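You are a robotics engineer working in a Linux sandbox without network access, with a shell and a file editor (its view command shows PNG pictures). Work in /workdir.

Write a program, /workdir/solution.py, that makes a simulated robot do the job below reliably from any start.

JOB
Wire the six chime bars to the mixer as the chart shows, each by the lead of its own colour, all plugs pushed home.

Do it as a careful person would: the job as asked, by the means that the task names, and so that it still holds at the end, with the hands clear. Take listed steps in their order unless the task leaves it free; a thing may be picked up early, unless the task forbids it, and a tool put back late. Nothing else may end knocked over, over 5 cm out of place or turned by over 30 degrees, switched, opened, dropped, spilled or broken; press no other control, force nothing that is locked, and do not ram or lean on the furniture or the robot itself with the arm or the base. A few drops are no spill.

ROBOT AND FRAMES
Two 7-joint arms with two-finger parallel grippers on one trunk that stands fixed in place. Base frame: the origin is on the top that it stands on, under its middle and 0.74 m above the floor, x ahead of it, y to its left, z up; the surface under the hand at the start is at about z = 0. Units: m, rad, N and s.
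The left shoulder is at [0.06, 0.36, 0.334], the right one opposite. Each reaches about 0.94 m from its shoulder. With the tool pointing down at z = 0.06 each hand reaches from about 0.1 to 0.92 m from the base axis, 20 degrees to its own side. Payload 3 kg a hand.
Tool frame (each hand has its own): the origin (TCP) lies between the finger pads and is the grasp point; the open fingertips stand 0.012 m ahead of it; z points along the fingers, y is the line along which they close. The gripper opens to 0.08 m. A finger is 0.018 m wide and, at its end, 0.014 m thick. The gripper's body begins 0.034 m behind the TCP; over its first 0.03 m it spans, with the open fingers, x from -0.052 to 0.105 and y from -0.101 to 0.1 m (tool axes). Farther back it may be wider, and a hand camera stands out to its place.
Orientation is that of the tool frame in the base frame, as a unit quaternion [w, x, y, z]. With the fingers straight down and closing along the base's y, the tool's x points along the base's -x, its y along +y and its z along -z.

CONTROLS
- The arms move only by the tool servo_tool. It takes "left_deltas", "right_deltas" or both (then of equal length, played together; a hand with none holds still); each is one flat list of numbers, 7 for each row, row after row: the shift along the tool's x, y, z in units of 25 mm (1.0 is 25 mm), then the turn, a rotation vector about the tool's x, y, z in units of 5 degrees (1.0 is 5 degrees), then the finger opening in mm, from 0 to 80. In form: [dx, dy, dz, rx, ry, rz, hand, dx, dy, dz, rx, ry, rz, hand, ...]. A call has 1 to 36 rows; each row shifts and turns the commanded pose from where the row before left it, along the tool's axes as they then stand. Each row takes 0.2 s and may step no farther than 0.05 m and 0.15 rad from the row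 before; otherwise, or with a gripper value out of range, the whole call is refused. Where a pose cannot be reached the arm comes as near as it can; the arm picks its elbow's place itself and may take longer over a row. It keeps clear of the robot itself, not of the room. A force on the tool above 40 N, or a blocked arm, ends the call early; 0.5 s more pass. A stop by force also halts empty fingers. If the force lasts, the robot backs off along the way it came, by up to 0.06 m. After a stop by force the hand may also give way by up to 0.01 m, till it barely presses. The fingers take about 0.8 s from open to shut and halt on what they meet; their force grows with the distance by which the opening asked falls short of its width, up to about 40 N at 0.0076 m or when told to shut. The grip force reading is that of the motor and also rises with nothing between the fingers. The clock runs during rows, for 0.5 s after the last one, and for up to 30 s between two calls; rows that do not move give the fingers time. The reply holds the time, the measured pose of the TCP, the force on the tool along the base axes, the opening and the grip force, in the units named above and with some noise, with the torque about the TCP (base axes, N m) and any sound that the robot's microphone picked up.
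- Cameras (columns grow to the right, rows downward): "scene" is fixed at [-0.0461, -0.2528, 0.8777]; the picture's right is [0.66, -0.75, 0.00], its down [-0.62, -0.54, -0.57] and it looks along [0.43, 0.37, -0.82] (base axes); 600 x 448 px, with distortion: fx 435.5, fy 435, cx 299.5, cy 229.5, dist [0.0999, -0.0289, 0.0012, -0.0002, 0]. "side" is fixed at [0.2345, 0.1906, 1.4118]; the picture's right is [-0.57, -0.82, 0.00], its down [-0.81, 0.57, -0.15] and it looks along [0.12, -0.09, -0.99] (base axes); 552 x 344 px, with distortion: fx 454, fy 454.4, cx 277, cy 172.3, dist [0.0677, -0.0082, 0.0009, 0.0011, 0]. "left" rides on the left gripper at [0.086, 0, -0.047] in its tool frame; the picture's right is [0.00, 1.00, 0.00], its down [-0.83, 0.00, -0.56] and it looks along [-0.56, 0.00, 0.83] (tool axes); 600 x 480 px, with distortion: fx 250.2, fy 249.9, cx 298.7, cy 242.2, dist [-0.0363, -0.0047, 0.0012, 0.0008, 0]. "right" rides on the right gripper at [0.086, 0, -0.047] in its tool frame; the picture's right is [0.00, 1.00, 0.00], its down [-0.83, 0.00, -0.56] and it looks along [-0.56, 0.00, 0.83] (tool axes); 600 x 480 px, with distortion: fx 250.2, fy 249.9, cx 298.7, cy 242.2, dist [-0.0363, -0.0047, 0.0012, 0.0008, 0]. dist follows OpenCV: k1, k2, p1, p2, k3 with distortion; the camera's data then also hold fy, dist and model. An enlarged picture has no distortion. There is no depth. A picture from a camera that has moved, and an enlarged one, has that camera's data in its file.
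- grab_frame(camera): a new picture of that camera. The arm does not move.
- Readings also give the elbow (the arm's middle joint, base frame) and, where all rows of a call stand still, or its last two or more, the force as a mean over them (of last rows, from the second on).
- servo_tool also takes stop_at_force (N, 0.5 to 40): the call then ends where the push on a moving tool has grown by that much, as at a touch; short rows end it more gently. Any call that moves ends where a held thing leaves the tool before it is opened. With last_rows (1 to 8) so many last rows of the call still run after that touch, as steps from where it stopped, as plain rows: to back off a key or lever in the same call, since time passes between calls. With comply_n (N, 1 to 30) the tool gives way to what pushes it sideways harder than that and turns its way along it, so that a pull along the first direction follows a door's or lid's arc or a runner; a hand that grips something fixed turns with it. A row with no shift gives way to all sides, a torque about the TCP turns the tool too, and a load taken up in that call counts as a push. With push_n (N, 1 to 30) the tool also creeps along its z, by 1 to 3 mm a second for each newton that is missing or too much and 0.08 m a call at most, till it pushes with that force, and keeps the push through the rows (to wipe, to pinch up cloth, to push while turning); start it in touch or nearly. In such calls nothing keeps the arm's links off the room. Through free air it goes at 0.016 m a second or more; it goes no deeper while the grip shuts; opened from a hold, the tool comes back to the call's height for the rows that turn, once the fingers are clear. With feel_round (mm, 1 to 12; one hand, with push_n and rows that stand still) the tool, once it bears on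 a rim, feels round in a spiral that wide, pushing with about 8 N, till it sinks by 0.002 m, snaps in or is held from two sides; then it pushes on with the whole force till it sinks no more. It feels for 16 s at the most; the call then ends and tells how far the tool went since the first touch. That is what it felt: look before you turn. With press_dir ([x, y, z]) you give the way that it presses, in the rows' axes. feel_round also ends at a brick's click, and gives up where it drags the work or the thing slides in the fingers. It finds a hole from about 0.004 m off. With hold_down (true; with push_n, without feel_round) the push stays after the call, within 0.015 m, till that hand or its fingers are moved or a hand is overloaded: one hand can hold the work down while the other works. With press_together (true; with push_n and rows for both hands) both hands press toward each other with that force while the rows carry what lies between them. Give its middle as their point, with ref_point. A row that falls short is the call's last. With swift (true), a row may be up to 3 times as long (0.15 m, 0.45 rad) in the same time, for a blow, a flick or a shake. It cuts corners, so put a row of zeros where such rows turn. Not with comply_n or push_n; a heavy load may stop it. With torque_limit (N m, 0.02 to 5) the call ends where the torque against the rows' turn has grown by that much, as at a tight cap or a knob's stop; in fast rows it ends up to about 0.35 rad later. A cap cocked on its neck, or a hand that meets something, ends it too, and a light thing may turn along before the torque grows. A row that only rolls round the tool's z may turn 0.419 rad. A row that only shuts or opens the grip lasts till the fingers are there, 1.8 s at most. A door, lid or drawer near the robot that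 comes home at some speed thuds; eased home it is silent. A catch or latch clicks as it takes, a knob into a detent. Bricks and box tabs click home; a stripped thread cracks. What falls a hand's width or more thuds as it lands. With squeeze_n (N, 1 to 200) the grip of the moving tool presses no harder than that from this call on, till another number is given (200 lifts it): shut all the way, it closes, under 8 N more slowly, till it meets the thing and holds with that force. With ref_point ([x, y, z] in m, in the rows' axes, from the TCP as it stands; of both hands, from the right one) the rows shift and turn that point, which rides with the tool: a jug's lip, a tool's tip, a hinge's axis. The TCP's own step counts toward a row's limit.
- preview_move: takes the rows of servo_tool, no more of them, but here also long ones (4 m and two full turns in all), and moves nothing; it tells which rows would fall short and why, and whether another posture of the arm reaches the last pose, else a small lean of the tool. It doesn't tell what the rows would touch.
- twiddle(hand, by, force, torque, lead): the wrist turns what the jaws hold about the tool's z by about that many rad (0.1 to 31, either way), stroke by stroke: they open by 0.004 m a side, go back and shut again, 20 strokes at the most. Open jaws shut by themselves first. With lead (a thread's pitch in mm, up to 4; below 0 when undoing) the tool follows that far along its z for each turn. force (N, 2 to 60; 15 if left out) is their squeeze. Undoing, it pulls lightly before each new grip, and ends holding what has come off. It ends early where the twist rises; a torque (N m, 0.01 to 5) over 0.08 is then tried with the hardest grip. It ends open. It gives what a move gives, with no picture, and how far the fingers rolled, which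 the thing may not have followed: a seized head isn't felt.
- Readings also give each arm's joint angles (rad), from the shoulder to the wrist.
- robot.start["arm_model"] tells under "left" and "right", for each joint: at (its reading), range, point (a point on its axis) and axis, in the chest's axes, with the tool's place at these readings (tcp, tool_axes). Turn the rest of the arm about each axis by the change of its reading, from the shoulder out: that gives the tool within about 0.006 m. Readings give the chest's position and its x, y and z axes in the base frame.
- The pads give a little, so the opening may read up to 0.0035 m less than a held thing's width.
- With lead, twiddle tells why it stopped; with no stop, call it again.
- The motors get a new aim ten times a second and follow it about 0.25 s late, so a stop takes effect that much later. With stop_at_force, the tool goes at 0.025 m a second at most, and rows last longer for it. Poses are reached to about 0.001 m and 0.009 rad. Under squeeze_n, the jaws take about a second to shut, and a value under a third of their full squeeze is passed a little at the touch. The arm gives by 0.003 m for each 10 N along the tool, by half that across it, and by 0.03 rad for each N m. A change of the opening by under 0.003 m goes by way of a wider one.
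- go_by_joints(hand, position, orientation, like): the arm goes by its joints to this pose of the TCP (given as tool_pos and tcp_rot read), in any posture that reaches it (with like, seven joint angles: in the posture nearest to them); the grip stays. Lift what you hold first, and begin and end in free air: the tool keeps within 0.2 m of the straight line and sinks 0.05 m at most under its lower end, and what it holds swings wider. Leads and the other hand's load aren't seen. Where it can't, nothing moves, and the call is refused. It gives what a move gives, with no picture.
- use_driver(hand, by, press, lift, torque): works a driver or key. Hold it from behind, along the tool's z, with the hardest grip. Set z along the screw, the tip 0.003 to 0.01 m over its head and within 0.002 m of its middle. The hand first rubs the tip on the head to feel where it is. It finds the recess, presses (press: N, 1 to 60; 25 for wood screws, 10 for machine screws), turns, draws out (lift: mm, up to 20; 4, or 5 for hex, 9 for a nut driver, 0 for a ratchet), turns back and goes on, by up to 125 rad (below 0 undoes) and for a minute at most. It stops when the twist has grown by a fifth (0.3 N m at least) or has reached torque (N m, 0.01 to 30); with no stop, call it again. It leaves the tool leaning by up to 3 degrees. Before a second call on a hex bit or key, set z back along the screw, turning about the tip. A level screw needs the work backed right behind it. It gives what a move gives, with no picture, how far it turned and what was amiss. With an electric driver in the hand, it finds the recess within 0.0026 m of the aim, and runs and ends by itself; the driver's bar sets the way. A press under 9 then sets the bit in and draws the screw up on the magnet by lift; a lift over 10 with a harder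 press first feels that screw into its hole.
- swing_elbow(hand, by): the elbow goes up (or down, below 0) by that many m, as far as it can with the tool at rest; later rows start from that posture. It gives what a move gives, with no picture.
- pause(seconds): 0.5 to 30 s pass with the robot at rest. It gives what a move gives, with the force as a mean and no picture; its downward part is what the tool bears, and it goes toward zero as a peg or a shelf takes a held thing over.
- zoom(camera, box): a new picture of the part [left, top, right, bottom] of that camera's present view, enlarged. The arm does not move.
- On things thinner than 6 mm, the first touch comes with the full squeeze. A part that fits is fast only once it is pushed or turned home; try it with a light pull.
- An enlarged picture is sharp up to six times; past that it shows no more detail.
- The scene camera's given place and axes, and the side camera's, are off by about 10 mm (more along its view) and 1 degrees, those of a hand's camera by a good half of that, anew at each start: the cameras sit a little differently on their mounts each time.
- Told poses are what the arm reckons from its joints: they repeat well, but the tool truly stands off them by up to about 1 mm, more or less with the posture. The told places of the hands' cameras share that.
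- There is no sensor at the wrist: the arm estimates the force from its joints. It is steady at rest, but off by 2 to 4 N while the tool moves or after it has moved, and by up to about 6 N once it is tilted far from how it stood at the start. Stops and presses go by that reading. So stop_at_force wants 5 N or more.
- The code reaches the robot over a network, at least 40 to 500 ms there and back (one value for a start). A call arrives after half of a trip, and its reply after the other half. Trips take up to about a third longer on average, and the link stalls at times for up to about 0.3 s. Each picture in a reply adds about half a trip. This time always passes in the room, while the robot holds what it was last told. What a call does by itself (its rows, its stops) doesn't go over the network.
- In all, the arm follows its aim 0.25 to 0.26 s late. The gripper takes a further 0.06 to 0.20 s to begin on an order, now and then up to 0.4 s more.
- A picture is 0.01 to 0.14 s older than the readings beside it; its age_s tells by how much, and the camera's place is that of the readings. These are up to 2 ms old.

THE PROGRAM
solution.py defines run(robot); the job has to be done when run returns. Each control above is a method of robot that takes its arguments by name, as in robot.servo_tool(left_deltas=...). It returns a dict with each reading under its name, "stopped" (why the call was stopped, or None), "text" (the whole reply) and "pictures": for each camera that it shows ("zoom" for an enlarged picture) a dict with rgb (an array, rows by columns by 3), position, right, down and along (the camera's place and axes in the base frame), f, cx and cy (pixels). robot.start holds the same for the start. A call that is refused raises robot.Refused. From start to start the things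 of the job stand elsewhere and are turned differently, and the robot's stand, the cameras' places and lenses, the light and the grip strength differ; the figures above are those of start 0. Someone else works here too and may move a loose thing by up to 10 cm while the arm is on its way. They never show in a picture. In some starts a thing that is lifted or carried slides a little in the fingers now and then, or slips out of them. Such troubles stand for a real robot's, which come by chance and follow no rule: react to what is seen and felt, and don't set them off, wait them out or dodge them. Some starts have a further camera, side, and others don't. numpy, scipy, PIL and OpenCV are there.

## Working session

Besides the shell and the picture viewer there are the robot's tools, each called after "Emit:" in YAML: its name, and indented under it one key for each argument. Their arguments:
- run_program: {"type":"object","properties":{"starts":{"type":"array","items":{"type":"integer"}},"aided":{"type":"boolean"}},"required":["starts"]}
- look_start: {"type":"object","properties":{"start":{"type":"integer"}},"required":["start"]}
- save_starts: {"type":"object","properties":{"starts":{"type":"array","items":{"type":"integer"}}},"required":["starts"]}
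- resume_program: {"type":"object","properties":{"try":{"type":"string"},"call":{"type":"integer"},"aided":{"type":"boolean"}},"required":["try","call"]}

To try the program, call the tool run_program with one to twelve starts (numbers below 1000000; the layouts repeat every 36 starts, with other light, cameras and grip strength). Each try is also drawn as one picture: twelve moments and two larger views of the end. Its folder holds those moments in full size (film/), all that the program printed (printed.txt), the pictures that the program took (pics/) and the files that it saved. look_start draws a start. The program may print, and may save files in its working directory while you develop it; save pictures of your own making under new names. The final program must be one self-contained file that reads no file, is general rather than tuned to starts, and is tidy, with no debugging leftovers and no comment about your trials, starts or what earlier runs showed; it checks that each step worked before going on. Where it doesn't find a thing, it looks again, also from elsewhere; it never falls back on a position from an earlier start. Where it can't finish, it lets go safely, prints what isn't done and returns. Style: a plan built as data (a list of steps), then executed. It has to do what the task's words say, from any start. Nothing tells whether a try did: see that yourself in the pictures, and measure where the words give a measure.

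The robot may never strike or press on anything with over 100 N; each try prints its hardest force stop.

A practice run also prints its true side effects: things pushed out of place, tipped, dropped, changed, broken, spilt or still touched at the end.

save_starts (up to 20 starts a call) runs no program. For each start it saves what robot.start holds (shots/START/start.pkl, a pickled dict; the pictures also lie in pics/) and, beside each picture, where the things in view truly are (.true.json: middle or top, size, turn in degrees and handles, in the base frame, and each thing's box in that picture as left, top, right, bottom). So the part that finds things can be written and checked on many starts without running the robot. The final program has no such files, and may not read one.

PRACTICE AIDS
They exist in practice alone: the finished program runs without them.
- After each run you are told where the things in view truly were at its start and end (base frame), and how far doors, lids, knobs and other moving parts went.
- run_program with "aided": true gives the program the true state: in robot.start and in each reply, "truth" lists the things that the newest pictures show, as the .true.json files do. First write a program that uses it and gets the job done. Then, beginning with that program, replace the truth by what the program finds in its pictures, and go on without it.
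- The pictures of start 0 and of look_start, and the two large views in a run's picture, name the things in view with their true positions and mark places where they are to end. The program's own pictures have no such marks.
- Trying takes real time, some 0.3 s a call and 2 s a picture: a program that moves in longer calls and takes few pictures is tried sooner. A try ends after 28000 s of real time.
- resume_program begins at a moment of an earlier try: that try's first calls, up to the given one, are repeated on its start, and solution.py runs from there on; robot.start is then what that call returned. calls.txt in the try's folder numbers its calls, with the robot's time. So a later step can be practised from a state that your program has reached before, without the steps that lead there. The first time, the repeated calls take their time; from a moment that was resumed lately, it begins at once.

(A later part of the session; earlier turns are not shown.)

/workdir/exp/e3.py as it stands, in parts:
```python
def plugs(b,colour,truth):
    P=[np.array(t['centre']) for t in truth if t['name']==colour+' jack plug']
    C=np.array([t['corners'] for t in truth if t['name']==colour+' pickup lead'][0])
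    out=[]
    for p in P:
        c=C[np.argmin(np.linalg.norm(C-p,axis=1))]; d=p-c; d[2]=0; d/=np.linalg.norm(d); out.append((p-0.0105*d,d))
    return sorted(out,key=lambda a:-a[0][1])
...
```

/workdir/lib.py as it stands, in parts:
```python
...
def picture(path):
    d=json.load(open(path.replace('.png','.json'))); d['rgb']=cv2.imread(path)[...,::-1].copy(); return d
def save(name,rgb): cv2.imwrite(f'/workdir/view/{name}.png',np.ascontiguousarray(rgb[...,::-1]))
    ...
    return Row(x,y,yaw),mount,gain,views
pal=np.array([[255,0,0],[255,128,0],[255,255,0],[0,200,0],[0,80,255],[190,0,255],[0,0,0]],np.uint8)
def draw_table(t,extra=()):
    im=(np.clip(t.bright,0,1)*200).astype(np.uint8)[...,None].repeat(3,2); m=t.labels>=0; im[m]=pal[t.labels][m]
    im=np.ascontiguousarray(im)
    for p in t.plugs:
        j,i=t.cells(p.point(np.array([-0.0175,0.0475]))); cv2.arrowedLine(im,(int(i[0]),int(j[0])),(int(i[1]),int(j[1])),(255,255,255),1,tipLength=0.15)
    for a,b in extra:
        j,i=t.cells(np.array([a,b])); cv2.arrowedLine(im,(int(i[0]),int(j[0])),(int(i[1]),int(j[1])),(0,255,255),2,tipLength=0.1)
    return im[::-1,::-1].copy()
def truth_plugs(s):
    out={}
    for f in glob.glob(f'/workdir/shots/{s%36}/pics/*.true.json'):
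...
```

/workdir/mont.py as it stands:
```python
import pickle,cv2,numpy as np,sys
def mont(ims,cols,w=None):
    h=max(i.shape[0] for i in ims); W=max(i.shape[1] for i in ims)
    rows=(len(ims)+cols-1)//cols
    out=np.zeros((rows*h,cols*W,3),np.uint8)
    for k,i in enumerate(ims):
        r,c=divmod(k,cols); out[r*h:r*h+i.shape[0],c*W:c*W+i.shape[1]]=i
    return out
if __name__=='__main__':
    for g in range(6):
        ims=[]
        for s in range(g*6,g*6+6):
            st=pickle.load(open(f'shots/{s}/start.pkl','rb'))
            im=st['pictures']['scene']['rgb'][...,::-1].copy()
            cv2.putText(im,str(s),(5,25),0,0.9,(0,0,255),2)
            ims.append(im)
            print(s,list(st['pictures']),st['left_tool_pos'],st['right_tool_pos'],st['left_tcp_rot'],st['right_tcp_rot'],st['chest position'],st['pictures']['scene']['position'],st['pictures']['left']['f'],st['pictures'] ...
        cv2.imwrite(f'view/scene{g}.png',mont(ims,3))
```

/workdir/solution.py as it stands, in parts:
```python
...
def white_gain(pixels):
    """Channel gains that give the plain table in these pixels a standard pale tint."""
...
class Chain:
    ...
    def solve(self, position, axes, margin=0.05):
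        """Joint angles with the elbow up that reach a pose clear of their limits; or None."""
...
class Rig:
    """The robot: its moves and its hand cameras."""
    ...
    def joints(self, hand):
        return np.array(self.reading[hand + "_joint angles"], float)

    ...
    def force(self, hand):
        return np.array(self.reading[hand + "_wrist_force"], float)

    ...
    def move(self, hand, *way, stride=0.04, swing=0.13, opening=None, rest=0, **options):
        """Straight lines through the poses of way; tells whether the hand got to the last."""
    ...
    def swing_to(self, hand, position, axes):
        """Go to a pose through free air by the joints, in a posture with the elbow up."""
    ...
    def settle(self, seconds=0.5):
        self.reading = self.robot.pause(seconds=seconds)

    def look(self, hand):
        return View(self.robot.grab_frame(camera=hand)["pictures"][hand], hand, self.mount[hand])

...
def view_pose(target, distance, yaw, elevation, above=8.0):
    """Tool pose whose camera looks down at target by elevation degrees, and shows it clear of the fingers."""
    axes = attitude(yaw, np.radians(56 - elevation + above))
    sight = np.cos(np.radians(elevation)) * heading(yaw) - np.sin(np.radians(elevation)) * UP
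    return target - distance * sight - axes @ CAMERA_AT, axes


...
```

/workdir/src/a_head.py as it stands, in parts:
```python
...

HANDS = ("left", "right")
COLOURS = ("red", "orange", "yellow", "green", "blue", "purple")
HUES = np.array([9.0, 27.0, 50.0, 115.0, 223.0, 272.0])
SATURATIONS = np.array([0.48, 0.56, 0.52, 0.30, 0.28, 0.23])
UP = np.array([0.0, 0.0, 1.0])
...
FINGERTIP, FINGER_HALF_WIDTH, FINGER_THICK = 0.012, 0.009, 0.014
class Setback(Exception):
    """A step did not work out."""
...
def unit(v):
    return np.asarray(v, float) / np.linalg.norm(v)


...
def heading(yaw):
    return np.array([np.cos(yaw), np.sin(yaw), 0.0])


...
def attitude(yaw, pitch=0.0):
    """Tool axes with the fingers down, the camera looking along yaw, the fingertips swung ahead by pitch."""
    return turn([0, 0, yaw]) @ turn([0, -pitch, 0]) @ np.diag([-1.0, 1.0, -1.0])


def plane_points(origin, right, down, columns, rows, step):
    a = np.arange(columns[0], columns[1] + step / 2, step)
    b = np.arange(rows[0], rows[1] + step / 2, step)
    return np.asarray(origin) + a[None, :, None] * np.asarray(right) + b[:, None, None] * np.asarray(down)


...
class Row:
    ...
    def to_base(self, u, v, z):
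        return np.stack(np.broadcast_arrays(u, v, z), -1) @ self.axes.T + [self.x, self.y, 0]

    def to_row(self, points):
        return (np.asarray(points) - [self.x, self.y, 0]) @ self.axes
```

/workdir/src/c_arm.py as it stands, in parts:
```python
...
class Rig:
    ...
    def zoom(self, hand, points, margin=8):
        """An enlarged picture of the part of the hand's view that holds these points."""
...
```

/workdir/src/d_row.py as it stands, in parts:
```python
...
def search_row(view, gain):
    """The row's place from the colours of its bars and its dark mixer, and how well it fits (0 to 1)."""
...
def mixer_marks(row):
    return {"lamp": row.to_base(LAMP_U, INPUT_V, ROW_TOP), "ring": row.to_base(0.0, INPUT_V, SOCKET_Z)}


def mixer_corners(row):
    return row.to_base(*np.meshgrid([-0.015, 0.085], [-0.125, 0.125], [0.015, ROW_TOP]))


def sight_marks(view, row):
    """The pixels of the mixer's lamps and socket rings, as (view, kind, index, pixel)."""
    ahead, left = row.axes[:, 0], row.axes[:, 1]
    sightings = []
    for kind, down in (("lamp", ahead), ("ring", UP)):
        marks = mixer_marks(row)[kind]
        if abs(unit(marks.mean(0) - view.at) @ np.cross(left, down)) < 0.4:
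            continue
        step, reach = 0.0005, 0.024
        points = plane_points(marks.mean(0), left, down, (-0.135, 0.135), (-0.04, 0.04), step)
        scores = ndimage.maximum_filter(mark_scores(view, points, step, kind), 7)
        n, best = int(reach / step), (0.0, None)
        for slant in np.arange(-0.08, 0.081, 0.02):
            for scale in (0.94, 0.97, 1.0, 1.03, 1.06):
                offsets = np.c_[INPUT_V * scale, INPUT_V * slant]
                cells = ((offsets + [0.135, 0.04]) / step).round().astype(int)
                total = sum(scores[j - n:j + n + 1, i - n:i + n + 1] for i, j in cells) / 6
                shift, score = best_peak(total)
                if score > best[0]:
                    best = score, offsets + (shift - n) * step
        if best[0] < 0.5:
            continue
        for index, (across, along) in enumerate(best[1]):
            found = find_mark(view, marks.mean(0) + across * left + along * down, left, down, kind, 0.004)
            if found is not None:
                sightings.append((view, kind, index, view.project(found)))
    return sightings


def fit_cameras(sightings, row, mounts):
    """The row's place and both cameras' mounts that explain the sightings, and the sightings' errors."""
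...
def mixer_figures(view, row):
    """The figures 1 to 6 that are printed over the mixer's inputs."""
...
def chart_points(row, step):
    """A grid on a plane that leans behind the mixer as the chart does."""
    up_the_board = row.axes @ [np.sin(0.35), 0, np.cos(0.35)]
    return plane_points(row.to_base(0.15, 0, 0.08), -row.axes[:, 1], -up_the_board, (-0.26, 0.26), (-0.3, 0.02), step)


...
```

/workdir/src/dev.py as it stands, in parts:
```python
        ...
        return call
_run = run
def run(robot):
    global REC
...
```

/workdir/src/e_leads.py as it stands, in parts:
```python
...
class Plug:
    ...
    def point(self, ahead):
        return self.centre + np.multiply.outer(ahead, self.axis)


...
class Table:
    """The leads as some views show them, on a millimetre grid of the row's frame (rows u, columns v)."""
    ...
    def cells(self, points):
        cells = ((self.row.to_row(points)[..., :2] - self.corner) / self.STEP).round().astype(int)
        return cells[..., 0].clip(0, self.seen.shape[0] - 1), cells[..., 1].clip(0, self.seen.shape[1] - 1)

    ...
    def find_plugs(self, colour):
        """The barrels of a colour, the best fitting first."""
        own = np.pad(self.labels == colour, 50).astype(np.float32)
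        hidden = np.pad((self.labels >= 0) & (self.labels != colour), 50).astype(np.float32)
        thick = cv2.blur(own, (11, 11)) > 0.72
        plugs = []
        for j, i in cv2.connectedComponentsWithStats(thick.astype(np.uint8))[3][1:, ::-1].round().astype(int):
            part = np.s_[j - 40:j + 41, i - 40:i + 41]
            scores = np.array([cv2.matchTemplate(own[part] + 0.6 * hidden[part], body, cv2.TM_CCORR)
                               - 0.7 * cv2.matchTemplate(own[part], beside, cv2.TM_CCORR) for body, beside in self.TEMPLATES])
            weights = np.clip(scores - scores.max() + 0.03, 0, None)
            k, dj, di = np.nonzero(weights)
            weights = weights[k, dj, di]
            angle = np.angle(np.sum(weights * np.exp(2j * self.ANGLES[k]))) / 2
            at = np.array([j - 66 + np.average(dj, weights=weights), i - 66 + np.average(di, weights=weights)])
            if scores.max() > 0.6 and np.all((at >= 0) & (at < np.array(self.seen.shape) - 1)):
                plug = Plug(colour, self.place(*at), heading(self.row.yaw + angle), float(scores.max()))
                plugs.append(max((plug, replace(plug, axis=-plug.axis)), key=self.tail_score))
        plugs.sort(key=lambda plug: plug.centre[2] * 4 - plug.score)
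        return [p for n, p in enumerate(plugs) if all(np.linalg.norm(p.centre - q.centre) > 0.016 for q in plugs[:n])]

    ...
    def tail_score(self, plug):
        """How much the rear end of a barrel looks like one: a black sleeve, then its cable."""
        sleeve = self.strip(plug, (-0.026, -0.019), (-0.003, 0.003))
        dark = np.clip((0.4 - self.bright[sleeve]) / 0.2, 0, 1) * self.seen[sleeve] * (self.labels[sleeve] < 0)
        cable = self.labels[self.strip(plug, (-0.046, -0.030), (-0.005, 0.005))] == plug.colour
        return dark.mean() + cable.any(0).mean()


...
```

View /workdir/view/a.png

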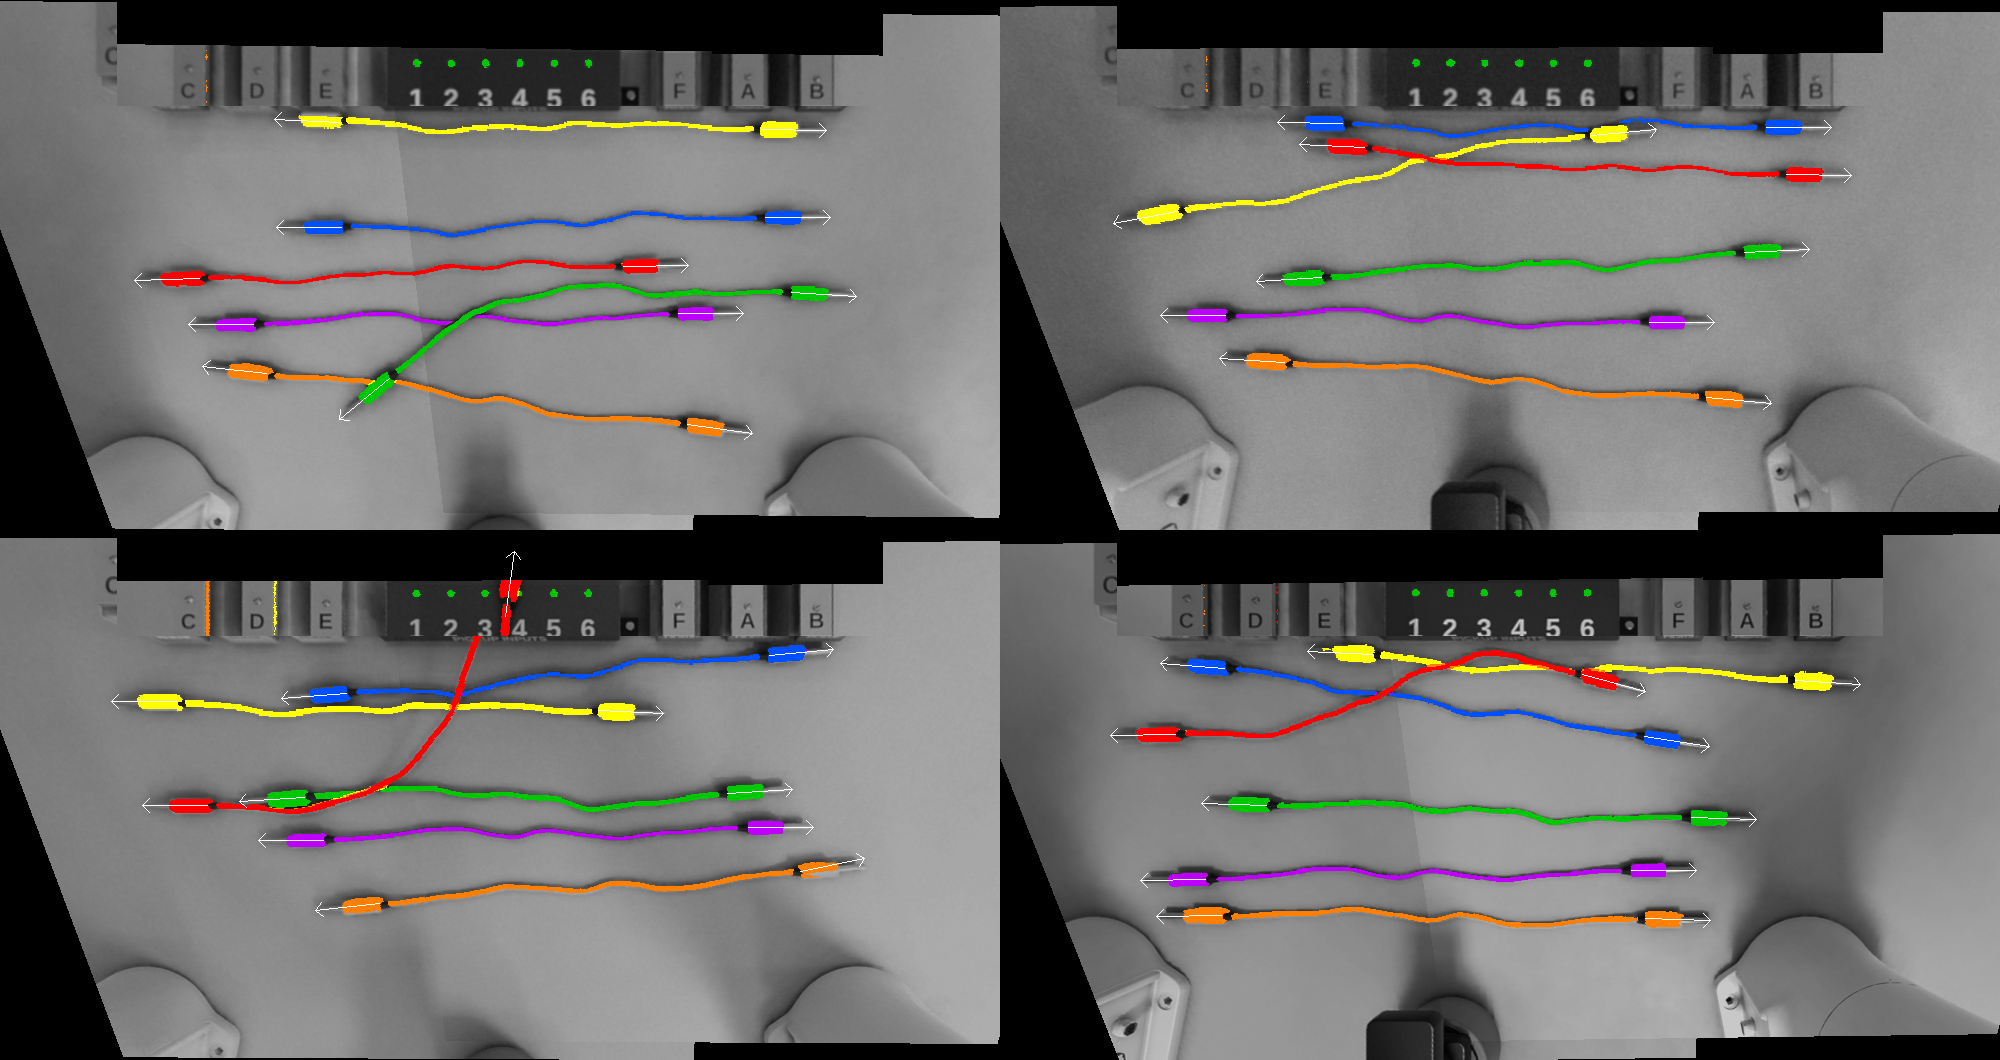

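```bash
cd /workdir && python3 - <<'E'
s=open('src/d_row.py').read()
s=s.replace("""        step, reach = 0.0005, 0.024
        points = plane_points(marks.mean(0), left, down, (-0.135, 0.135), (-0.04, 0.04), step)""","""        step, reach = 0.0005, 0.04
        points = plane_points(marks.mean(0), left, down, (-0.15, 0.15), (-0.055, 0.055), step)""").replace("offsets + [0.135, 0.04]","offsets + [0.15, 0.055]")
open('src/d_row.py','w').write(s)
s=open('src/e_leads.py').read()
s=s.replace("""        plugs.sort(key=lambda plug: plug.centre[2] * 4 - plug.score)
        return [p for n, p in enumerate(plugs) if all(np.linalg.norm(p.centre - q.centre) > 0.016 for q in plugs[:n])]""",
"""        plugs.sort(key=lambda plug: plug.centre[2] * 4 - plug.score - 0.2 * self.tail_score(plug))
        return [p for n, p in enumerate(plugs) if all(np.linalg.norm(p.centre - q.centre) > 0.016 for q in plugs[:n])][:2]""")
open('src/e_leads.py','w').write(s)
E
python3 - <<'E'
from lib import *
for s,n in ((7,0),):
    fs=sorted(glob.glob(f'runs/008_start{s}/pics/*zoom.png')); print(fs)
    save('a',mont([picture(f)['rgb'] for f in fs[:3]]+[picture(f)['rgb'] for f in sorted(glob.glob(f'runs/008_start{s}/pics/00[5-9]_[lr]*.png'))],3))
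E
```

```text
['runs/008_start7/pics/009_zoom.png', 'runs/008_start7/pics/010_zoom.png', 'runs/008_start7/pics/015_zoom.png', 'runs/008_start7/pics/019_zoom.png', 'runs/008_start7/pics/022_zoom.png', 'runs/008_start7/pics/026_zoom.png', 'runs/008_start7/pics/031_zoom.png', 'runs/008_start7/pics/032_zoom.png', 'runs/008_start7/pics/037_zoom.png', 'runs/008_start7/pics/040_zoom.png', 'runs/008_start7/pics/044_zoom.png', 'runs/008_start7/pics/047_zoom.png', 'runs/008_start7/pics/052_zoom.png', 'runs/008_start7/pics/053_zoom.png']
```

View /workdir/view/a.png

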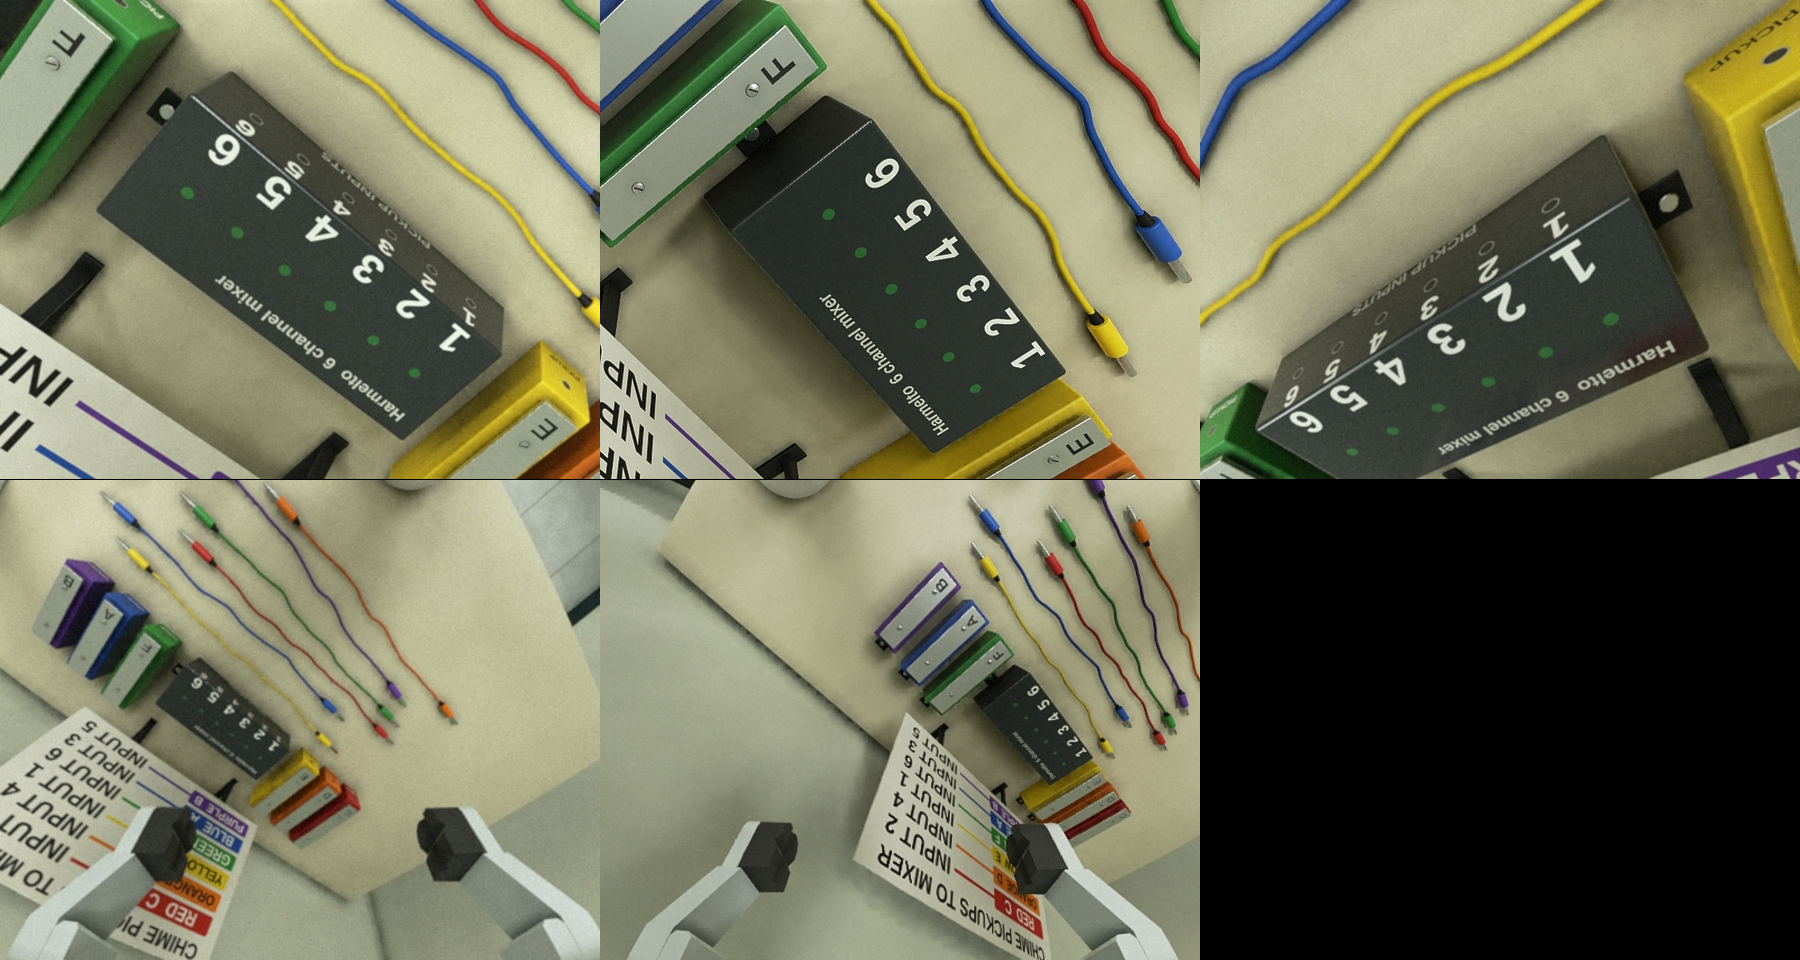

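```bash
cd /workdir && python3 - <<'E'
s=open('src/d_row.py').read()
s=s.replace("""    for kind, down in (("lamp", ahead), ("ring", UP)):
        marks = mixer_marks(row)[kind]
        if abs(unit(marks.mean(0) - view.at) @ np.cross(left, down)) < 0.4:""","""    for kind, down, normal in (("lamp", ahead, UP), ("ring", UP, -ahead)):
        marks = mixer_marks(row)[kind]
        if unit(view.at - marks.mean(0)) @ normal < 0.4:""")
open('src/d_row.py','w').write(s)
E
cat > src/f_scene.py <<'E'


# ---------------------------------------------------------------- looking round

class Workplace:
    """What the robot knows of the table, and the ways in which it finds that out."""

    def __init__(self, robot):
        self.rig = Rig(robot)
        self.row = self.inputs = self.table = None
        self.hand = None
        self.sightings, self.figures = [], None

    def raise_hands(self):
        for hand in HANDS:
            at, axes = self.rig.pose(hand)
            self.rig.move(hand, (np.r_[at[:2], max(at[2] + 0.03, 0.40)], axes))

    def find_row(self):
        """Both hands look down from over the table; where the row isn't in view, they look from farther back."""
        rig = self.rig
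        order = HANDS if rig.pose("left")[0][1] + rig.pose("right")[0][1] < 0 else HANDS[::-1]
        for x, y, z, pitch in ((0.36, 0.2, 0.42, -0.15), (0.34, 0.26, 0.55, 0.0), (0.40, 0.17, 0.5, -0.3)):
            for hand in order:
                rig.swing_to(hand, np.array([x, y * SIDE[hand], z]), attitude(0, pitch))
            rig.settle()
            found = []
            for hand in HANDS:
                view = rig.look(hand)
                rig.gain[hand] = white_gain(view.rgb[:260])
                found.append((*search_row(view, rig.gain[hand]), hand))
            self.row, fit, hand = max(found, key=lambda f: f[1])
            if fit > 0.6 and self.sight_mixer(hand, 15) >= 4:
                return
        raise Setback("the row of bars wasn't found")

    def sight_mixer(self, hand, margin=8):
        """Refines the row's place and the cameras' mounts by one more picture; tells how many marks it added."""
        view = self.rig.zoom(hand, mixer_corners(self.row), margin)
        new = sight_marks(view, self.row)
        while len(new) >= 4:
            row, mounts, errors = fit_cameras(self.sightings + new, self.row, self.rig.mount)
            if errors.max() < 3.5:
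                self.row, self.rig.mount, self.sightings = row, mounts, self.sightings + new
                return len(new)
            new.pop(int(errors[len(self.sightings):].argmax()))
        return 0

    def park(self, hand):
        """Folds an arm up high, out of the other's way, and within the table's edges."""
        shoulder = self.rig.chain[hand].points[0] * [1, 1, 0]
        spots = [(shoulder + 0.33 * heading(yaw) + 0.55 * UP, attitude(yaw)) for yaw in np.arange(-1.0, 1.01, 0.1)]

        def badness(spot):
            u, v, _ = self.row.to_row(spot[0])
            return 9 * max(0, u - 0.04) + 9 * max(0, abs(v) - 0.56) - SIDE[hand] * v

        self.rise(hand)
        spot = min(spots, key=badness)
        if np.linalg.norm(self.rig.pose(hand)[0] - spot[0]) > 0.02 and not self.rig.swing_to(hand, *spot):
            raise Setback(f"the {hand} arm can't be parked")

    def rise(self, hand, height=0.14):
        at, axes = self.rig.aim[hand]
        if at[2] < height - 0.005:
            self.rig.move(hand, (np.r_[at[:2], height], axes))

    def go(self, hand, position, axes):
        """Brings a hand to a pose in free air, with the other one out of its way."""
        if self.hand != hand:
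            self.park(OTHER[hand])
            self.hand = hand
        self.rise(hand)
        if not self.rig.swing_to(hand, position, axes):
            raise Setback(f"the {hand} hand didn't get to {np.round(position, 2)}")

    def calibrate(self, hand):
        """Looks at the mixer from several sides, until the camera's mount is known."""
        good = 0
        for distance, yaw, elevation in ((0.27, -0.65, 50), (0.25, 0.55, 45), (0.23, 0, 36), (0.28, -0.3, 42), (0.28, 0.3, 55)):
            pose = view_pose(self.row.to_base(0.02, 0, 0.045), distance, self.row.yaw + yaw * SIDE[hand], elevation)
            if self.rig.chain[hand].solve(*pose) is not None:
                self.go(hand, *pose)
                self.rig.settle()
                good += self.sight_mixer(hand) >= 9
            if good == 3:
                return
        if good < 2:
            raise Setback(f"the {hand} camera couldn't be calibrated")

    def read_chart(self):
        for hand, yaw in ((self.hand, 0.0), (self.hand, 0.25), (OTHER[self.hand], -0.25)):
            try:
                self.go(hand, *view_pose(self.row.to_base(0.02, 0, 0.045), 0.23, self.row.yaw + yaw, 36))
                self.rig.settle()
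                figures = mixer_figures(self.rig.zoom(hand, mixer_corners(self.row)), self.row)
                self.go(hand, *view_pose(self.row.to_base(0.2, 0, 0.2), 0.42, self.row.yaw + yaw, 30, 12))
                self.rig.settle()
                view = self.rig.zoom(hand, chart_points(self.row, 0.02))
                self.inputs = read_chart(view, self.rig.gain[hand], self.row, figures)
                return
            except Setback as setback:
                print(setback)
        raise Setback("the chart couldn't be read")

    def survey(self, across=0.0, hand=None):
        """Maps the leads from high over the table."""
        hand, row = hand or self.hand, self.row
        poses = [view_pose(row.to_base(-0.17, across, 0), 0.43, row.yaw + yaw, 88, 14) for yaw in (0, np.pi)]
        poses = [pose for pose in poses if self.rig.chain[hand].solve(*pose) is not None]
        if not poses:
            raise Setback(f"the {hand} hand can't get over the table")
        self.go(hand, *min(poses, key=lambda pose: abs(self.rig.chain[hand].solve(*pose)[6] - self.rig.joints(hand)[6])))
        self.rig.settle()
        views = [self.rig.zoom(hand, row.to_base(*np.meshgrid([-0.37, 0.115], [across - 0.02 * side, across + 0.46 * side], [0])))
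                 for side in (1, -1)]
        self.rig.gain[hand] = white_gain(np.stack([view.rgb for view in views]))
        self.table = Table(row, views, self.rig.gain[hand], (-0.46, 0.11), (-0.6, 0.6))
        return self.table
E
python3 - <<'E'
s=open('/workdir/src/a_head.py').read()
s=s.replace('HANDS = ("left", "right")\n','HANDS = ("left", "right")\nOTHER, SIDE = {"left": "right", "right": "left"}, {"left": 1, "right": -1}\n')
open('/workdir/src/a_head.py','w').write(s)
s=open('/workdir/src/dev.py').read()
s=s.replace("_run = run\n","""pal=np.array([[255,0,0],[255,128,0],[255,255,0],[0,200,0],[0,80,255],[190,0,255],[0,0,0]],np.uint8)
def dump_table(t,extra=(),tag=''):
    im=(np.clip(t.bright,0,1)*200).astype(np.uint8)[...,None].repeat(3,2); m=t.labels>=0; im[m]=pal[t.labels][m]
    im=np.ascontiguousarray(im)
    for p in t.plugs:
        j,i=t.cells(p.point(np.array([-0.0175,0.0475]))); cv2.arrowedLine(im,(int(i[0]),int(j[0])),(int(i[1]),int(j[1])),(255,255,255),1,tipLength=0.15)
    for a,b in extra:
        j,i=t.cells(np.array([a,b])); cv2.arrowedLine(im,(int(i[0]),int(j[0])),(int(i[1]),int(j[1])),(0,255,255),2,tipLength=0.1)
    cv2.imwrite('map%03d%s.png'%(REC.n,tag),im[::-1,::-1,::-1])
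_run = run
""")
open('/workdir/src/dev.py','w').write(s)
E
cat > exp/e6.py <<'E'
def tip_pose(row,u,v,z,lean,flip):
    axes=attitude(row.yaw+np.pi,-lean) if flip else attitude(row.yaw,lean)
    corner=axes@np.array([-0.009 if flip else 0.009,0,FINGERTIP])
    return row.to_base(u,v,z)-corner,axes
def stroke(w,hand,u0,v,u1,lean,flip,lean1=None):
    rig,row=w.rig,w.row
    a=tip_pose(row,u0,v,0.012,lean,flip)
    w.go(hand,a[0]+0.12*UP,a[1])
    print('down',rig.move(hand,(a[0]+0.06*UP,a[1]),opening=0),rig.move(hand,a,stride=0.01,stop_at_force=8),end=' ')
    rig.move(hand,tip_pose(row,u0,v,-0.004,lean,flip),stride=0.002,stop_at_force=6)
    at,ax=rig.pose(hand); z=(at+ax@np.array([-0.009 if flip else 0.009,0,FINGERTIP]))[2]
    print('touch z %.4f'%z,rig.force(hand),end=' ')
    rig.move(hand,tip_pose(row,u0,v,z+0.0012,lean,flip))
    ok=rig.move(hand,tip_pose(row,u1,v,z+0.0012,lean if lean1 is None else lean1,flip),stride=0.006,stop_at_force=15)
    print('stroke',ok,np.round(row.to_row(rig.pose(hand)[0]),3),rig.force(hand))
    rig.zoom(hand,[row.to_base(u1+a,v+b,0) for a in (-0.04,0.04) for b in (-0.06,0.06)])
    at,ax=rig.aim[hand]
    rig.move(hand,(at+row.axes[:,0]*0.006+0.004*UP,ax),(at+0.13*UP,ax))
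def run(robot):
    w=Workplace(robot); w.raise_hands(); w.find_row(); w.calibrate('right'); w.calibrate('left')
    rig,row=w.rig,w.row
    t=w.survey(); dump_table(t)
    for v in (0.137,-0.137):
        stroke(w,'left',-0.003,v,-0.06,np.radians(35),True)
    t=w.survey(); dump_table(t)
    for k in range(6):
        near=[p for p in t.plugs if row.to_row(p.centre)[0]>-0.105]
        if not near: break
        def gap(p):
            u,v,_=row.to_row(p.centre)
            for g in np.arange(0.012,-u-0.02,0.002):
                c=t.cells(plane_points(row.to_base(u+g,v,0),row.axes[:,0],row.axes[:,1],(-0.002,0.02),(-0.016,0.016),0.001))
                if (t.labels[c]<0).all(): return u+g
        near=[p for p in sorted(near,key=lambda p:row.to_row(p.centre)[0]) if gap(p) is not None]
        if not near: print('no gap'); break
        p=near[0]; v=row.to_row(p.centre)[1]; print(COLOURS[p.colour],np.round(row.to_row(p.centre),3),gap(p))
        flip=k%2==0
        stroke(w,'left',gap(p),v,-0.112,np.radians(30 if flip else 15),flip,None if flip else 0.03)
        t=w.survey(); dump_table(t)
E
cat > mk.sh <<'E'
#!/bin/bash
cd /workdir; cat src/[a-z]_*.py "$@" src/dev.py > solution.py; python3 -m py_compile solution.py && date
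E
chmod +x mk.sh; ./mk.sh exp/e6.py
```

```text
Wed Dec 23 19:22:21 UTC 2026
```

Emit:
run_program:
  starts: [2,6,13,15]

```text
start 2: the program crashed; ended at 71 s after 52 calls; force stops 0; side effects: none; picture: runs/009_start2/film.png
truly, at the start (base frame, m): red pickup lead middle [0.439, -0.092, 0.004]; red jack plug middle [0.449, 0.144, 0.007], turned -68.0 degrees; red jack plug middle [0.447, -0.33, 0.007], turned 177.0 degrees; orange pickup lead middle [0.213, -0.118, 0.003]; orange jack plug middle [0.188, 0.118, 0.007], turned -153.0 degrees; orange jack plug middle [0.224, -0.356, 0.007], turned 2.0 degrees; yellow pickup lead middle [0.436, 0.019, 0.004]; yellow jack plug middle [0.424, 0.257, 0.007], turned 5.0 degrees; yellow jack plug middle [0.425, -0.218, 0.007], turned 177.0 degrees; green pickup lead middle [0.283, 0.123, 0.003]; green jack plug middle [0.283, -0.115, 0.007], turned 11.0 degrees; green jack plug middle [0.284, 0.361, 0.007], turned 5.0 degrees; blue pickup lead middle [0.335, -0.047, 0.003]; blue jack plug middle [0.329, -0.285, 0.007], turned 12.0 degrees; blue jack plug middle [0.341, 0.191, 0.007], turned 170.0 degrees; purple pickup lead middle [0.197, 0.022, 0.003]
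truly, at the end (base frame, m): red pickup lead middle [0.44, -0.093, 0.006]; red jack plug middle [0.452, 0.144, 0.007], turned -8.0 degrees; red jack plug middle [0.433, -0.331, 0.007], turned 178.0 degrees; orange pickup lead middle [0.213, -0.118, 0.003]; orange jack plug middle [0.188, 0.118, 0.007], turned -153.0 degrees; orange jack plug middle [0.224, -0.356, 0.007], turned 2.0 degrees; yellow pickup lead middle [0.432, 0.018, 0.004]; yellow jack plug middle [0.425, 0.255, 0.007], turned 2.0 degrees; yellow jack plug middle [0.424, -0.219, 0.007], turned 178.0 degrees; green pickup lead middle [0.283, 0.123, 0.003]; green jack plug middle [0.283, -0.115, 0.007], turned 11.0 degrees; green jack plug middle [0.284, 0.361, 0.007], turned 5.0 degrees; blue pickup lead middle [0.335, -0.047, 0.003]; blue jack plug middle [0.329, -0.285, 0.007], turned 12.0 degrees; blue jack plug middle [0.341, 0.191, 0.007], turned 170.0 degrees; purple pickup lead middle [0.197, 0.022, 0.003]
down True True   # 36 49.6 servo_tool stopped in row 4 (left hand): the force on the tool changed by as much as was asked; the commanded pose now lies on the row's line, as far along as the tool got
touch z 0.0096 [0.8 1.7 1. ] stroke True [-0.061  0.138  0.026] [1.4 1.9 0.6]
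down True True   # 44 62.1 servo_tool stopped in row 3 (left hand): the force on the tool changed by as much as was asked; the commanded pose now lies on the row's line, as far along as the tool got
touch z 0.0118 [-0.2  0.4  0.3] stroke True [-0.06  -0.137  0.028] [ 2.2  1.2 -0.2]
yellow [-0.034  0.247  0.007] -0.022000000000000037
real time 50, in calls 47
Traceback (most recent call last):
  File "solution.py", line 881, in run
    _run(rec)
    ~~~~^^^^^
  File "solution.py", line 843, in run
    stroke(w,'left',gap(p),v,-0.112,np.radians(30 if flip else 15),flip,None if flip else 0.03)
    ~~~~~~^^^^^^^^^^^^^^^^^^^^^^^^^^^^^^^^^^^^^^^^^^^^^^^^^^^^^^^^^^^^^^^^^^^^^^^^^^^^^^^^^^^^^
  File "solution.py", line 813, in stroke
    w.go(hand,a[0]+0.12*UP,a[1])
    ~~~~^^^^^^^^^^^^^^^^^^^^^^^^
  File "solution.py", line 761, in go
    raise Setback(f"the {hand} hand didn't get to {np.round(position, 2)}")
<run_path>.Setback: the left hand didn't get to [0.44 0.25 0.15]

start 6: the program ran to its end; ended at 117 s after 76 calls; force stops 0; side effects: none; picture: runs/009_start6/film.png
truly, at the start (base frame, m): red pickup lead middle [0.298, 0.087, 0.003]; red jack plug middle [0.29, 0.325, 0.007], turned 179.0 degrees; red jack plug middle [0.304, -0.151, 0.007], turned 178.0 degrees; orange pickup lead middle [0.169, 0.022, 0.003]; orange jack plug middle [0.198, 0.258, 0.007], turned 149.0 degrees; orange jack plug middle [0.141, -0.214, 0.007], turned -1.0 degrees; yellow pickup lead middle [0.445, -0.05, 0.003]; yellow jack plug middle [0.45, 0.188, 0.007], turned 176.0 degrees; yellow jack plug middle [0.44, -0.288, 0.007], turned 172.0 degrees; green pickup lead middle [0.264, -0.083, 0.005]; green jack plug middle [0.276, -0.318, 0.007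], turned -2.0 degrees; green jack plug middle [0.177, 0.127, 0.01], turned -110.0 degrees; blue pickup lead middle [0.347, -0.054, 0.003]; blue jack plug middle [0.352, -0.291, 0.007], turned 14.0 degrees; blue jack plug middle [0.342, 0.184, 0.007], turned 173.0 degrees; purple pickup lead middle [0.25, 0.033, 0.003]
truly, at the end (base frame, m): red pickup lead middle [0.298, 0.087, 0.003]; red jack plug middle [0.29, 0.325, 0.007], turned 179.0 degrees; red jack plug middle [0.304, -0.151, 0.007], turned 178.0 degrees; orange pickup lead middle [0.169, 0.022, 0.003]; orange jack plug middle [0.198, 0.258, 0.007], turned 149.0 degrees; orange jack plug middle [0.141, -0.214, 0.007], turned -1.0 degrees; yellow pickup lead middle [0.377, -0.051, 0.003]; yellow jack plug middle [0.33, 0.176, 0.007], turned 27.0 degrees; yellow jack plug middle [0.335, -0.279, 0.007], turned 163.0 degrees; green pickup lead middle [0.264, -0.083, 0.005]; green jack plug middle [0.276, -0.318, 0.007], turned -2.0 degrees; green jack plug middle [0.177, 0.127, 0.01], turned -110.0 degrees; blue pickup lead middle [0.341, -0.054, 0.003]; blue jack plug middle [0.319, -0.287, 0.007], turned 165.0 degrees; blue jack plug middle [0.313, 0.182, 0.007], turned 14.0 degrees; purple pickup lead middle [0.25, 0.033, 0.003]
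down True True   # 36 52.3 servo_tool stopped in row 8 (left hand): the force on the tool changed by as much as was asked; the commanded pose now lies on the row's line, as far along as the tool got
touch z 0.0005 [-0.2 -0.3  0.4] stroke True [-0.059  0.137  0.017] [1.6 0.8 1.1]
down True True   # 44 66.0 servo_tool stopped in row 8 (left hand): the force on the tool changed by as much as was asked; the commanded pose now lies on the row's line, as far along as the tool got
touch z 0.0005 [-1.9  0.1  2. ] stroke True [-0.059 -0.137  0.017] [ 1.4  0.6 -1.3]
yellow [-0.069  0.178  0.007] -0.05693459124253075
down True True   # 56 85.5 servo_tool stopped in row 8 (left hand): the force on the tool changed by as much as was asked; the commanded pose now lies on the row's line, as far along as the tool got
touch z 0.0003 [0.7 0.4 1.1] stroke True [-0.111  0.179  0.017] [1.5 1.3 3.9]
yellow [-0.066 -0.279  0.007] -0.05400000000000002
down True True   # 68 107.5 servo_tool stopped in row 8 (left hand): the force on the tool changed by as much as was asked; the commanded pose now lies on the row's line, as far along as the tool got
touch z 0.0010 [0.4 0.9 0.6] stroke True [-0.103 -0.279  0.015] [1.6 1.4 0.5]
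real time 86, in calls 81

start 13: the program ran to its end; ended at 174 s after 114 calls; force stops 0; side effects: none; picture: runs/009_start13/film.png
truly, at the start (base frame, m): red pickup lead middle [0.354, -0.076, 0.004]; red jack plug middle [0.372, 0.161, 0.007], turned 178.0 degrees; red jack plug middle [0.345, -0.314, 0.007], turned -2.0 degrees; orange pickup lead middle [0.138, 0.003, 0.003]; orange jack plug middle [0.158, 0.24, 0.007], turned 161.0 degrees; orange jack plug middle [0.119, -0.234, 0.007], turned 0.0 degrees; yellow pickup lead middle [0.348, 0.114, 0.003]; yellow jack plug middle [0.303, 0.347, 0.007], turned -174.0 degrees; yellow jack plug middle [0.386, -0.12, 0.007], turned 180.0 degrees; green pickup lead middle [0.254, -0.034, 0.003]; green jack plug middle [0.268, -0.272, 0.007], turned 15.0 degrees; green jack plug middle [0.24, 0.203, 0.007], turned 9.0 degrees; blue pickup lead middle [0.394, -0.055, 0.003]; blue jack plug middle [0.392, -0.293, 0.007], turned 96.0 degrees; blue jack plug middle [0.396, 0.183, 0.007], turned 154.0 degrees; purple pickup lead middle [0.201, 0.061, 0.003]
truly, at the end (base frame, m): red pickup lead middle [0.281, -0.08, 0.005]; red jack plug middle [0.267, 0.156, 0.007], turned 12.0 degrees; red jack plug middle [0.279, -0.317, 0.007], turned -178.0 degrees; orange pickup lead middle [0.138, 0.003, 0.003]; orange jack plug middle [0.158, 0.24, 0.007], turned 161.0 degrees; orange jack plug middle [0.119, -0.234, 0.007], turned 0.0 degrees; yellow pickup lead middle [0.291, 0.11, 0.003]; yellow jack plug middle [0.303, 0.345, 0.007], turned -5.0 degrees; yellow jack plug middle [0.289, -0.128, 0.007], turned 171.0 degrees; green pickup lead middle [0.254, -0.034, 0.003];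 green jack plug middle [0.267, -0.272, 0.007], turned -178.0 degrees; green jack plug middle [0.239, 0.203, 0.007], turned 4.0 degrees; blue pickup lead middle [0.3, -0.043, 0.003]; blue jack plug middle [0.29, -0.281, 0.007], turned 20.0 degrees; blue jack plug middle [0.29, 0.194, 0.007], turned -177.0 degrees; purple pickup lead middle [0.201, 0.061, 0.003]
0.007] -0.047755999296833815
down True True   # 56 82.2 servo_tool stopped in row 7 (left hand): the force on the tool changed by as much as was asked; the commanded pose now lies on the row's line, as far along as the tool got
touch z 0.0018 [-1.2 -0.7  2.1]   # 58 85.0 servo_tool stopped in row 7 (left hand): the force on the tool changed by as much as was asked; the commanded pose now lies on the row's line, as far along as the tool got
stroke False [-0.073  0.151  0.021] [-2.  -0.4  1. ]
red [-0.095  0.152  0.007] -0.07252839152346863
down True True   # 68 104.8 servo_tool stopped in row 8 (left hand): the force on the tool changed by as much as was asked; the commanded pose now lies on the row's line, as far along as the tool got
touch z 0.0003 [-1.  -0.6  1.6] stroke True [-0.103  0.152  0.014] [-1.  -0.1  0.9]
red [-0.081 -0.309  0.007] -0.06899999999999998
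down True True   # 80 123.6 servo_tool stopped in row 8 (left hand): the force on the tool changed by as much as was asked; the commanded pose now lies on the row's line, as far along as the tool got
touch z 0.0024 [-0.6 -0.3  1.5] stroke True [-0.112 -0.309  0.019] [-0.6 -1.3  1.4]
  # 84 128.0 servo_tool left hand out of reach, approached as far as the arm can: row 3 (row 3: the arm would meet the other arm; short by 0.029 m and 0.0 rad)
  # 85 128.8 servo_tool left hand out of reach, approached as far as the arm can: row 1 (row 1: the arm would meet the other arm; short by 0.028 m and 0.0 rad)
yellow [-0.068 -0.112  0.007] -0.05005022382511795
down True True   # 93 145.0 servo_tool stopped in row 8 (left hand): the force on the tool changed by as much as was asked; the commanded pose now lies on the row's line, as far along as the tool got
touch z 0.0011 [-1.7  0.   1.8] stroke True [-0.104 -0.112  0.015] [-0.9  1.2  1. ]
blue [-0.071 -0.265  0.007] -0.05529619137927534
down True True   # 105 164.0 servo_tool stopped in row 6 (left hand): the force on the tool changed by as much as was asked; the commanded pose now lies on the row's line, as far along as the tool got
touch z 0.0055 [-1.  -0.5  2.5] stroke True [-0.11  -0.265  0.024] [ 1.9 -0.6  5.3]
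  # 109 168.9 servo_tool left hand out of reach, approached as far as the arm can: row 3 (row 3: the arm would meet the other arm; short by 0.026 m and 0.0 rad)
  # 110 169.7 servo_tool left hand out of reach, approached as far as the arm can: row 1 (row 1: the arm would meet the other arm; short by 0.039 m and 0.0 rad)
real time 147, in calls 139

start 15: the program crashed; ended at 112 s after 77 calls; force stops 0; side effects: none; picture: runs/009_start15/film.png
truly, at the start (base frame, m): red pickup lead middle [0.314, -0.039, 0.003]; red jack plug middle [0.313, 0.199, 0.007], turned 178.0 degrees; red jack plug middle [0.316, -0.277, 0.007], turned 175.0 degrees; orange pickup lead middle [0.201, -0.029, 0.003]; orange jack plug middle [0.21, 0.209, 0.007], turned 164.0 degrees; orange jack plug middle [0.193, -0.267, 0.007], turned 3.0 degrees; yellow pickup lead middle [0.406, 0.032, 0.006]; yellow jack plug middle [0.436, 0.268, 0.007], turned -12.0 degrees; yellow jack plug middle [0.369, -0.203, 0.007], turned 168.0 degrees; green pickup lead middle [0.419, -0.051, 0.004]; green jack plug middle [0.434, -0.288, 0.007], turned 3.0 degrees; green jack plug middle [0.399, 0.186, 0.007], turned -173.0 degrees; blue pickup lead middle [0.418, -0.143, 0.003]; blue jack plug middle [0.378, -0.378, 0.007], turned 167.0 degrees; blue jack plug middle [0.451, 0.092, 0.007], turned 7.0 degrees; purple pickup lead middle [0.261, 0.052, 0.003]
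truly, at the end (base frame, m): red pickup lead middle [0.314, -0.039, 0.003]; red jack plug middle [0.313, 0.199, 0.007], turned 6.0 degrees; red jack plug middle [0.315, -0.277, 0.007], turned 180.0 degrees; orange pickup lead middle [0.201, -0.029, 0.003]; orange jack plug middle [0.21, 0.209, 0.007], turned 164.0 degrees; orange jack plug middle [0.193, -0.267, 0.007], turned 3.0 degrees; yellow pickup lead middle [0.384, 0.035, 0.005]; yellow jack plug middle [0.413, 0.27, 0.007], turned -178.0 degrees; yellow jack plug middle [0.327, -0.196, 0.007], turned -13.0 degrees; green pickup lead middle [0.374, -0.055, 0.004]; green jack plug middle [0.34, -0.289, 0.007], turned -3.0 degrees; green jack plug middle [0.397, 0.18, 0.007], turned 179.0 degrees; blue pickup lead middle [0.366, -0.146, 0.003]; blue jack plug middle [0.347, -0.376, 0.007], turned -165.0 degrees; blue jack plug middle [0.446, 0.077, 0.007], turned -18.0 degrees; purple pickup lead middle [0.261, 0.052, 0.003]
down True True   # 36 49.5 servo_tool stopped in row 3 (left hand): the force on the tool changed by as much as was asked; the commanded pose now lies on the row's line, as far along as the tool got
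touch z 0.0113 [0.8 1.5 2.1] stroke True [-0.061  0.138  0.028] [1.5 1.3 0.9]
down True True   # 44 63.5 servo_tool stopped in row 8 (left hand): the force on the tool changed by as much as was asked; the commanded pose now lies on the row's line, as far along as the tool got
touch z 0.0002 [1.5 0.8 1.2] stroke True [-0.06  -0.136  0.016] [1.2 1.6 0.6]
yellow [-0.089 -0.141  0.007] -0.05515036132439165
down True True   # 56 82.3 servo_tool stopped in row 8 (left hand): the force on the tool changed by as much as was asked; the commanded pose now lies on the row's line, as far along as the tool got
touch z 0.0001 [1.4 1.1 0.3] stroke True [-0.11  -0.141  0.016] [1.  0.8 0.9]
green [-0.094 -0.226  0.007] -0.08189633484173665
down True True   # 68 103.6 servo_tool stopped in row 8 (left hand): the force on the tool changed by as much as was asked; the commanded pose now lies on the row's line, as far along as the tool got
touch z 0.0001 [0.6 1.3 1.6] stroke True [-0.103 -0.226  0.014] [ 0.5  0.1 -0.5]
green [-0.063  0.221  0.007] -0.04277943067712528
  # refused go_by_joints it found no way there; nothing moved
real time 90, in calls 84
Traceback (most recent call last):
  File "solution.py", line 881, in run
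    _run(rec)
    ~~~~^^^^^
  File "solution.py", line 843, in run
    stroke(w,'left',gap(p),v,-0.112,np.radians(30 if flip else 15),flip,None if flip else 0.03)
    ~~~~~~^^^^^^^^^^^^^^^^^^^^^^^^^^^^^^^^^^^^^^^^^^^^^^^^^^^^^^^^^^^^^^^^^^^^^^^^^^^^^^^^^^^^^
  File "solution.py", line 813, in stroke
    w.go(hand,a[0]+0.12*UP,a[1])
    ~~~~^^^^^^^^^^^^^^^^^^^^^^^^
  File "solution.py", line 761, in go
    raise Setback(f"the {hand} hand didn't get to {np.round(position, 2)}")
<run_path>.Setback: the left hand didn't get to [0.42 0.17 0.15]
```

```bash
cd /workdir && python3 - <<'E'
from lib import *
ims=[]
for s in (6,13,15):
    fs=sorted(glob.glob(f'runs/009_start{s}/map*.png')); print(fs)
    ims+=[cv2.imread(f)[80:400,150:1050] for f in fs]
cv2.imwrite('view/a.png',cv2.resize(mont(ims,3),None,fx=0.7,fy=0.7,interpolation=cv2.INTER_AREA))
print(sorted(os.listdir('runs/009_start6/pics'))[1::2])
E
```

```text
['runs/009_start6/map032.png', 'runs/009_start6/map052.png', 'runs/009_start6/map064.png', 'runs/009_start6/map076.png']
['runs/009_start13/map032.png', 'runs/009_start13/map052.png', 'runs/009_start13/map064.png', 'runs/009_start13/map076.png', 'runs/009_start13/map089.png', 'runs/009_start13/map101.png', 'runs/009_start13/map114.png']
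['runs/009_start15/map032.png', 'runs/009_start15/map052.png', 'runs/009_start15/map064.png', 'runs/009_start15/map076.png']
['000_left.png', '000_right.png', '000_scene.png', '000_side.png', '007_left.png', '008_right.png', '009_zoom.png', '014_zoom.png', '018_zoom.png', '021_zoom.png', '026_zoom.png', '030_zoom.png', '033_zoom.png', '037_zoom.png', '038_zoom.png', '047_zoom.png', '058_zoom.png', '063_zoom.png', '064_zoom.png', '073_zoom.png', '078_zoom.png', '079_zoom.png', '088_zoom.png', '093_zoom.png', '094_zoom.png']
```

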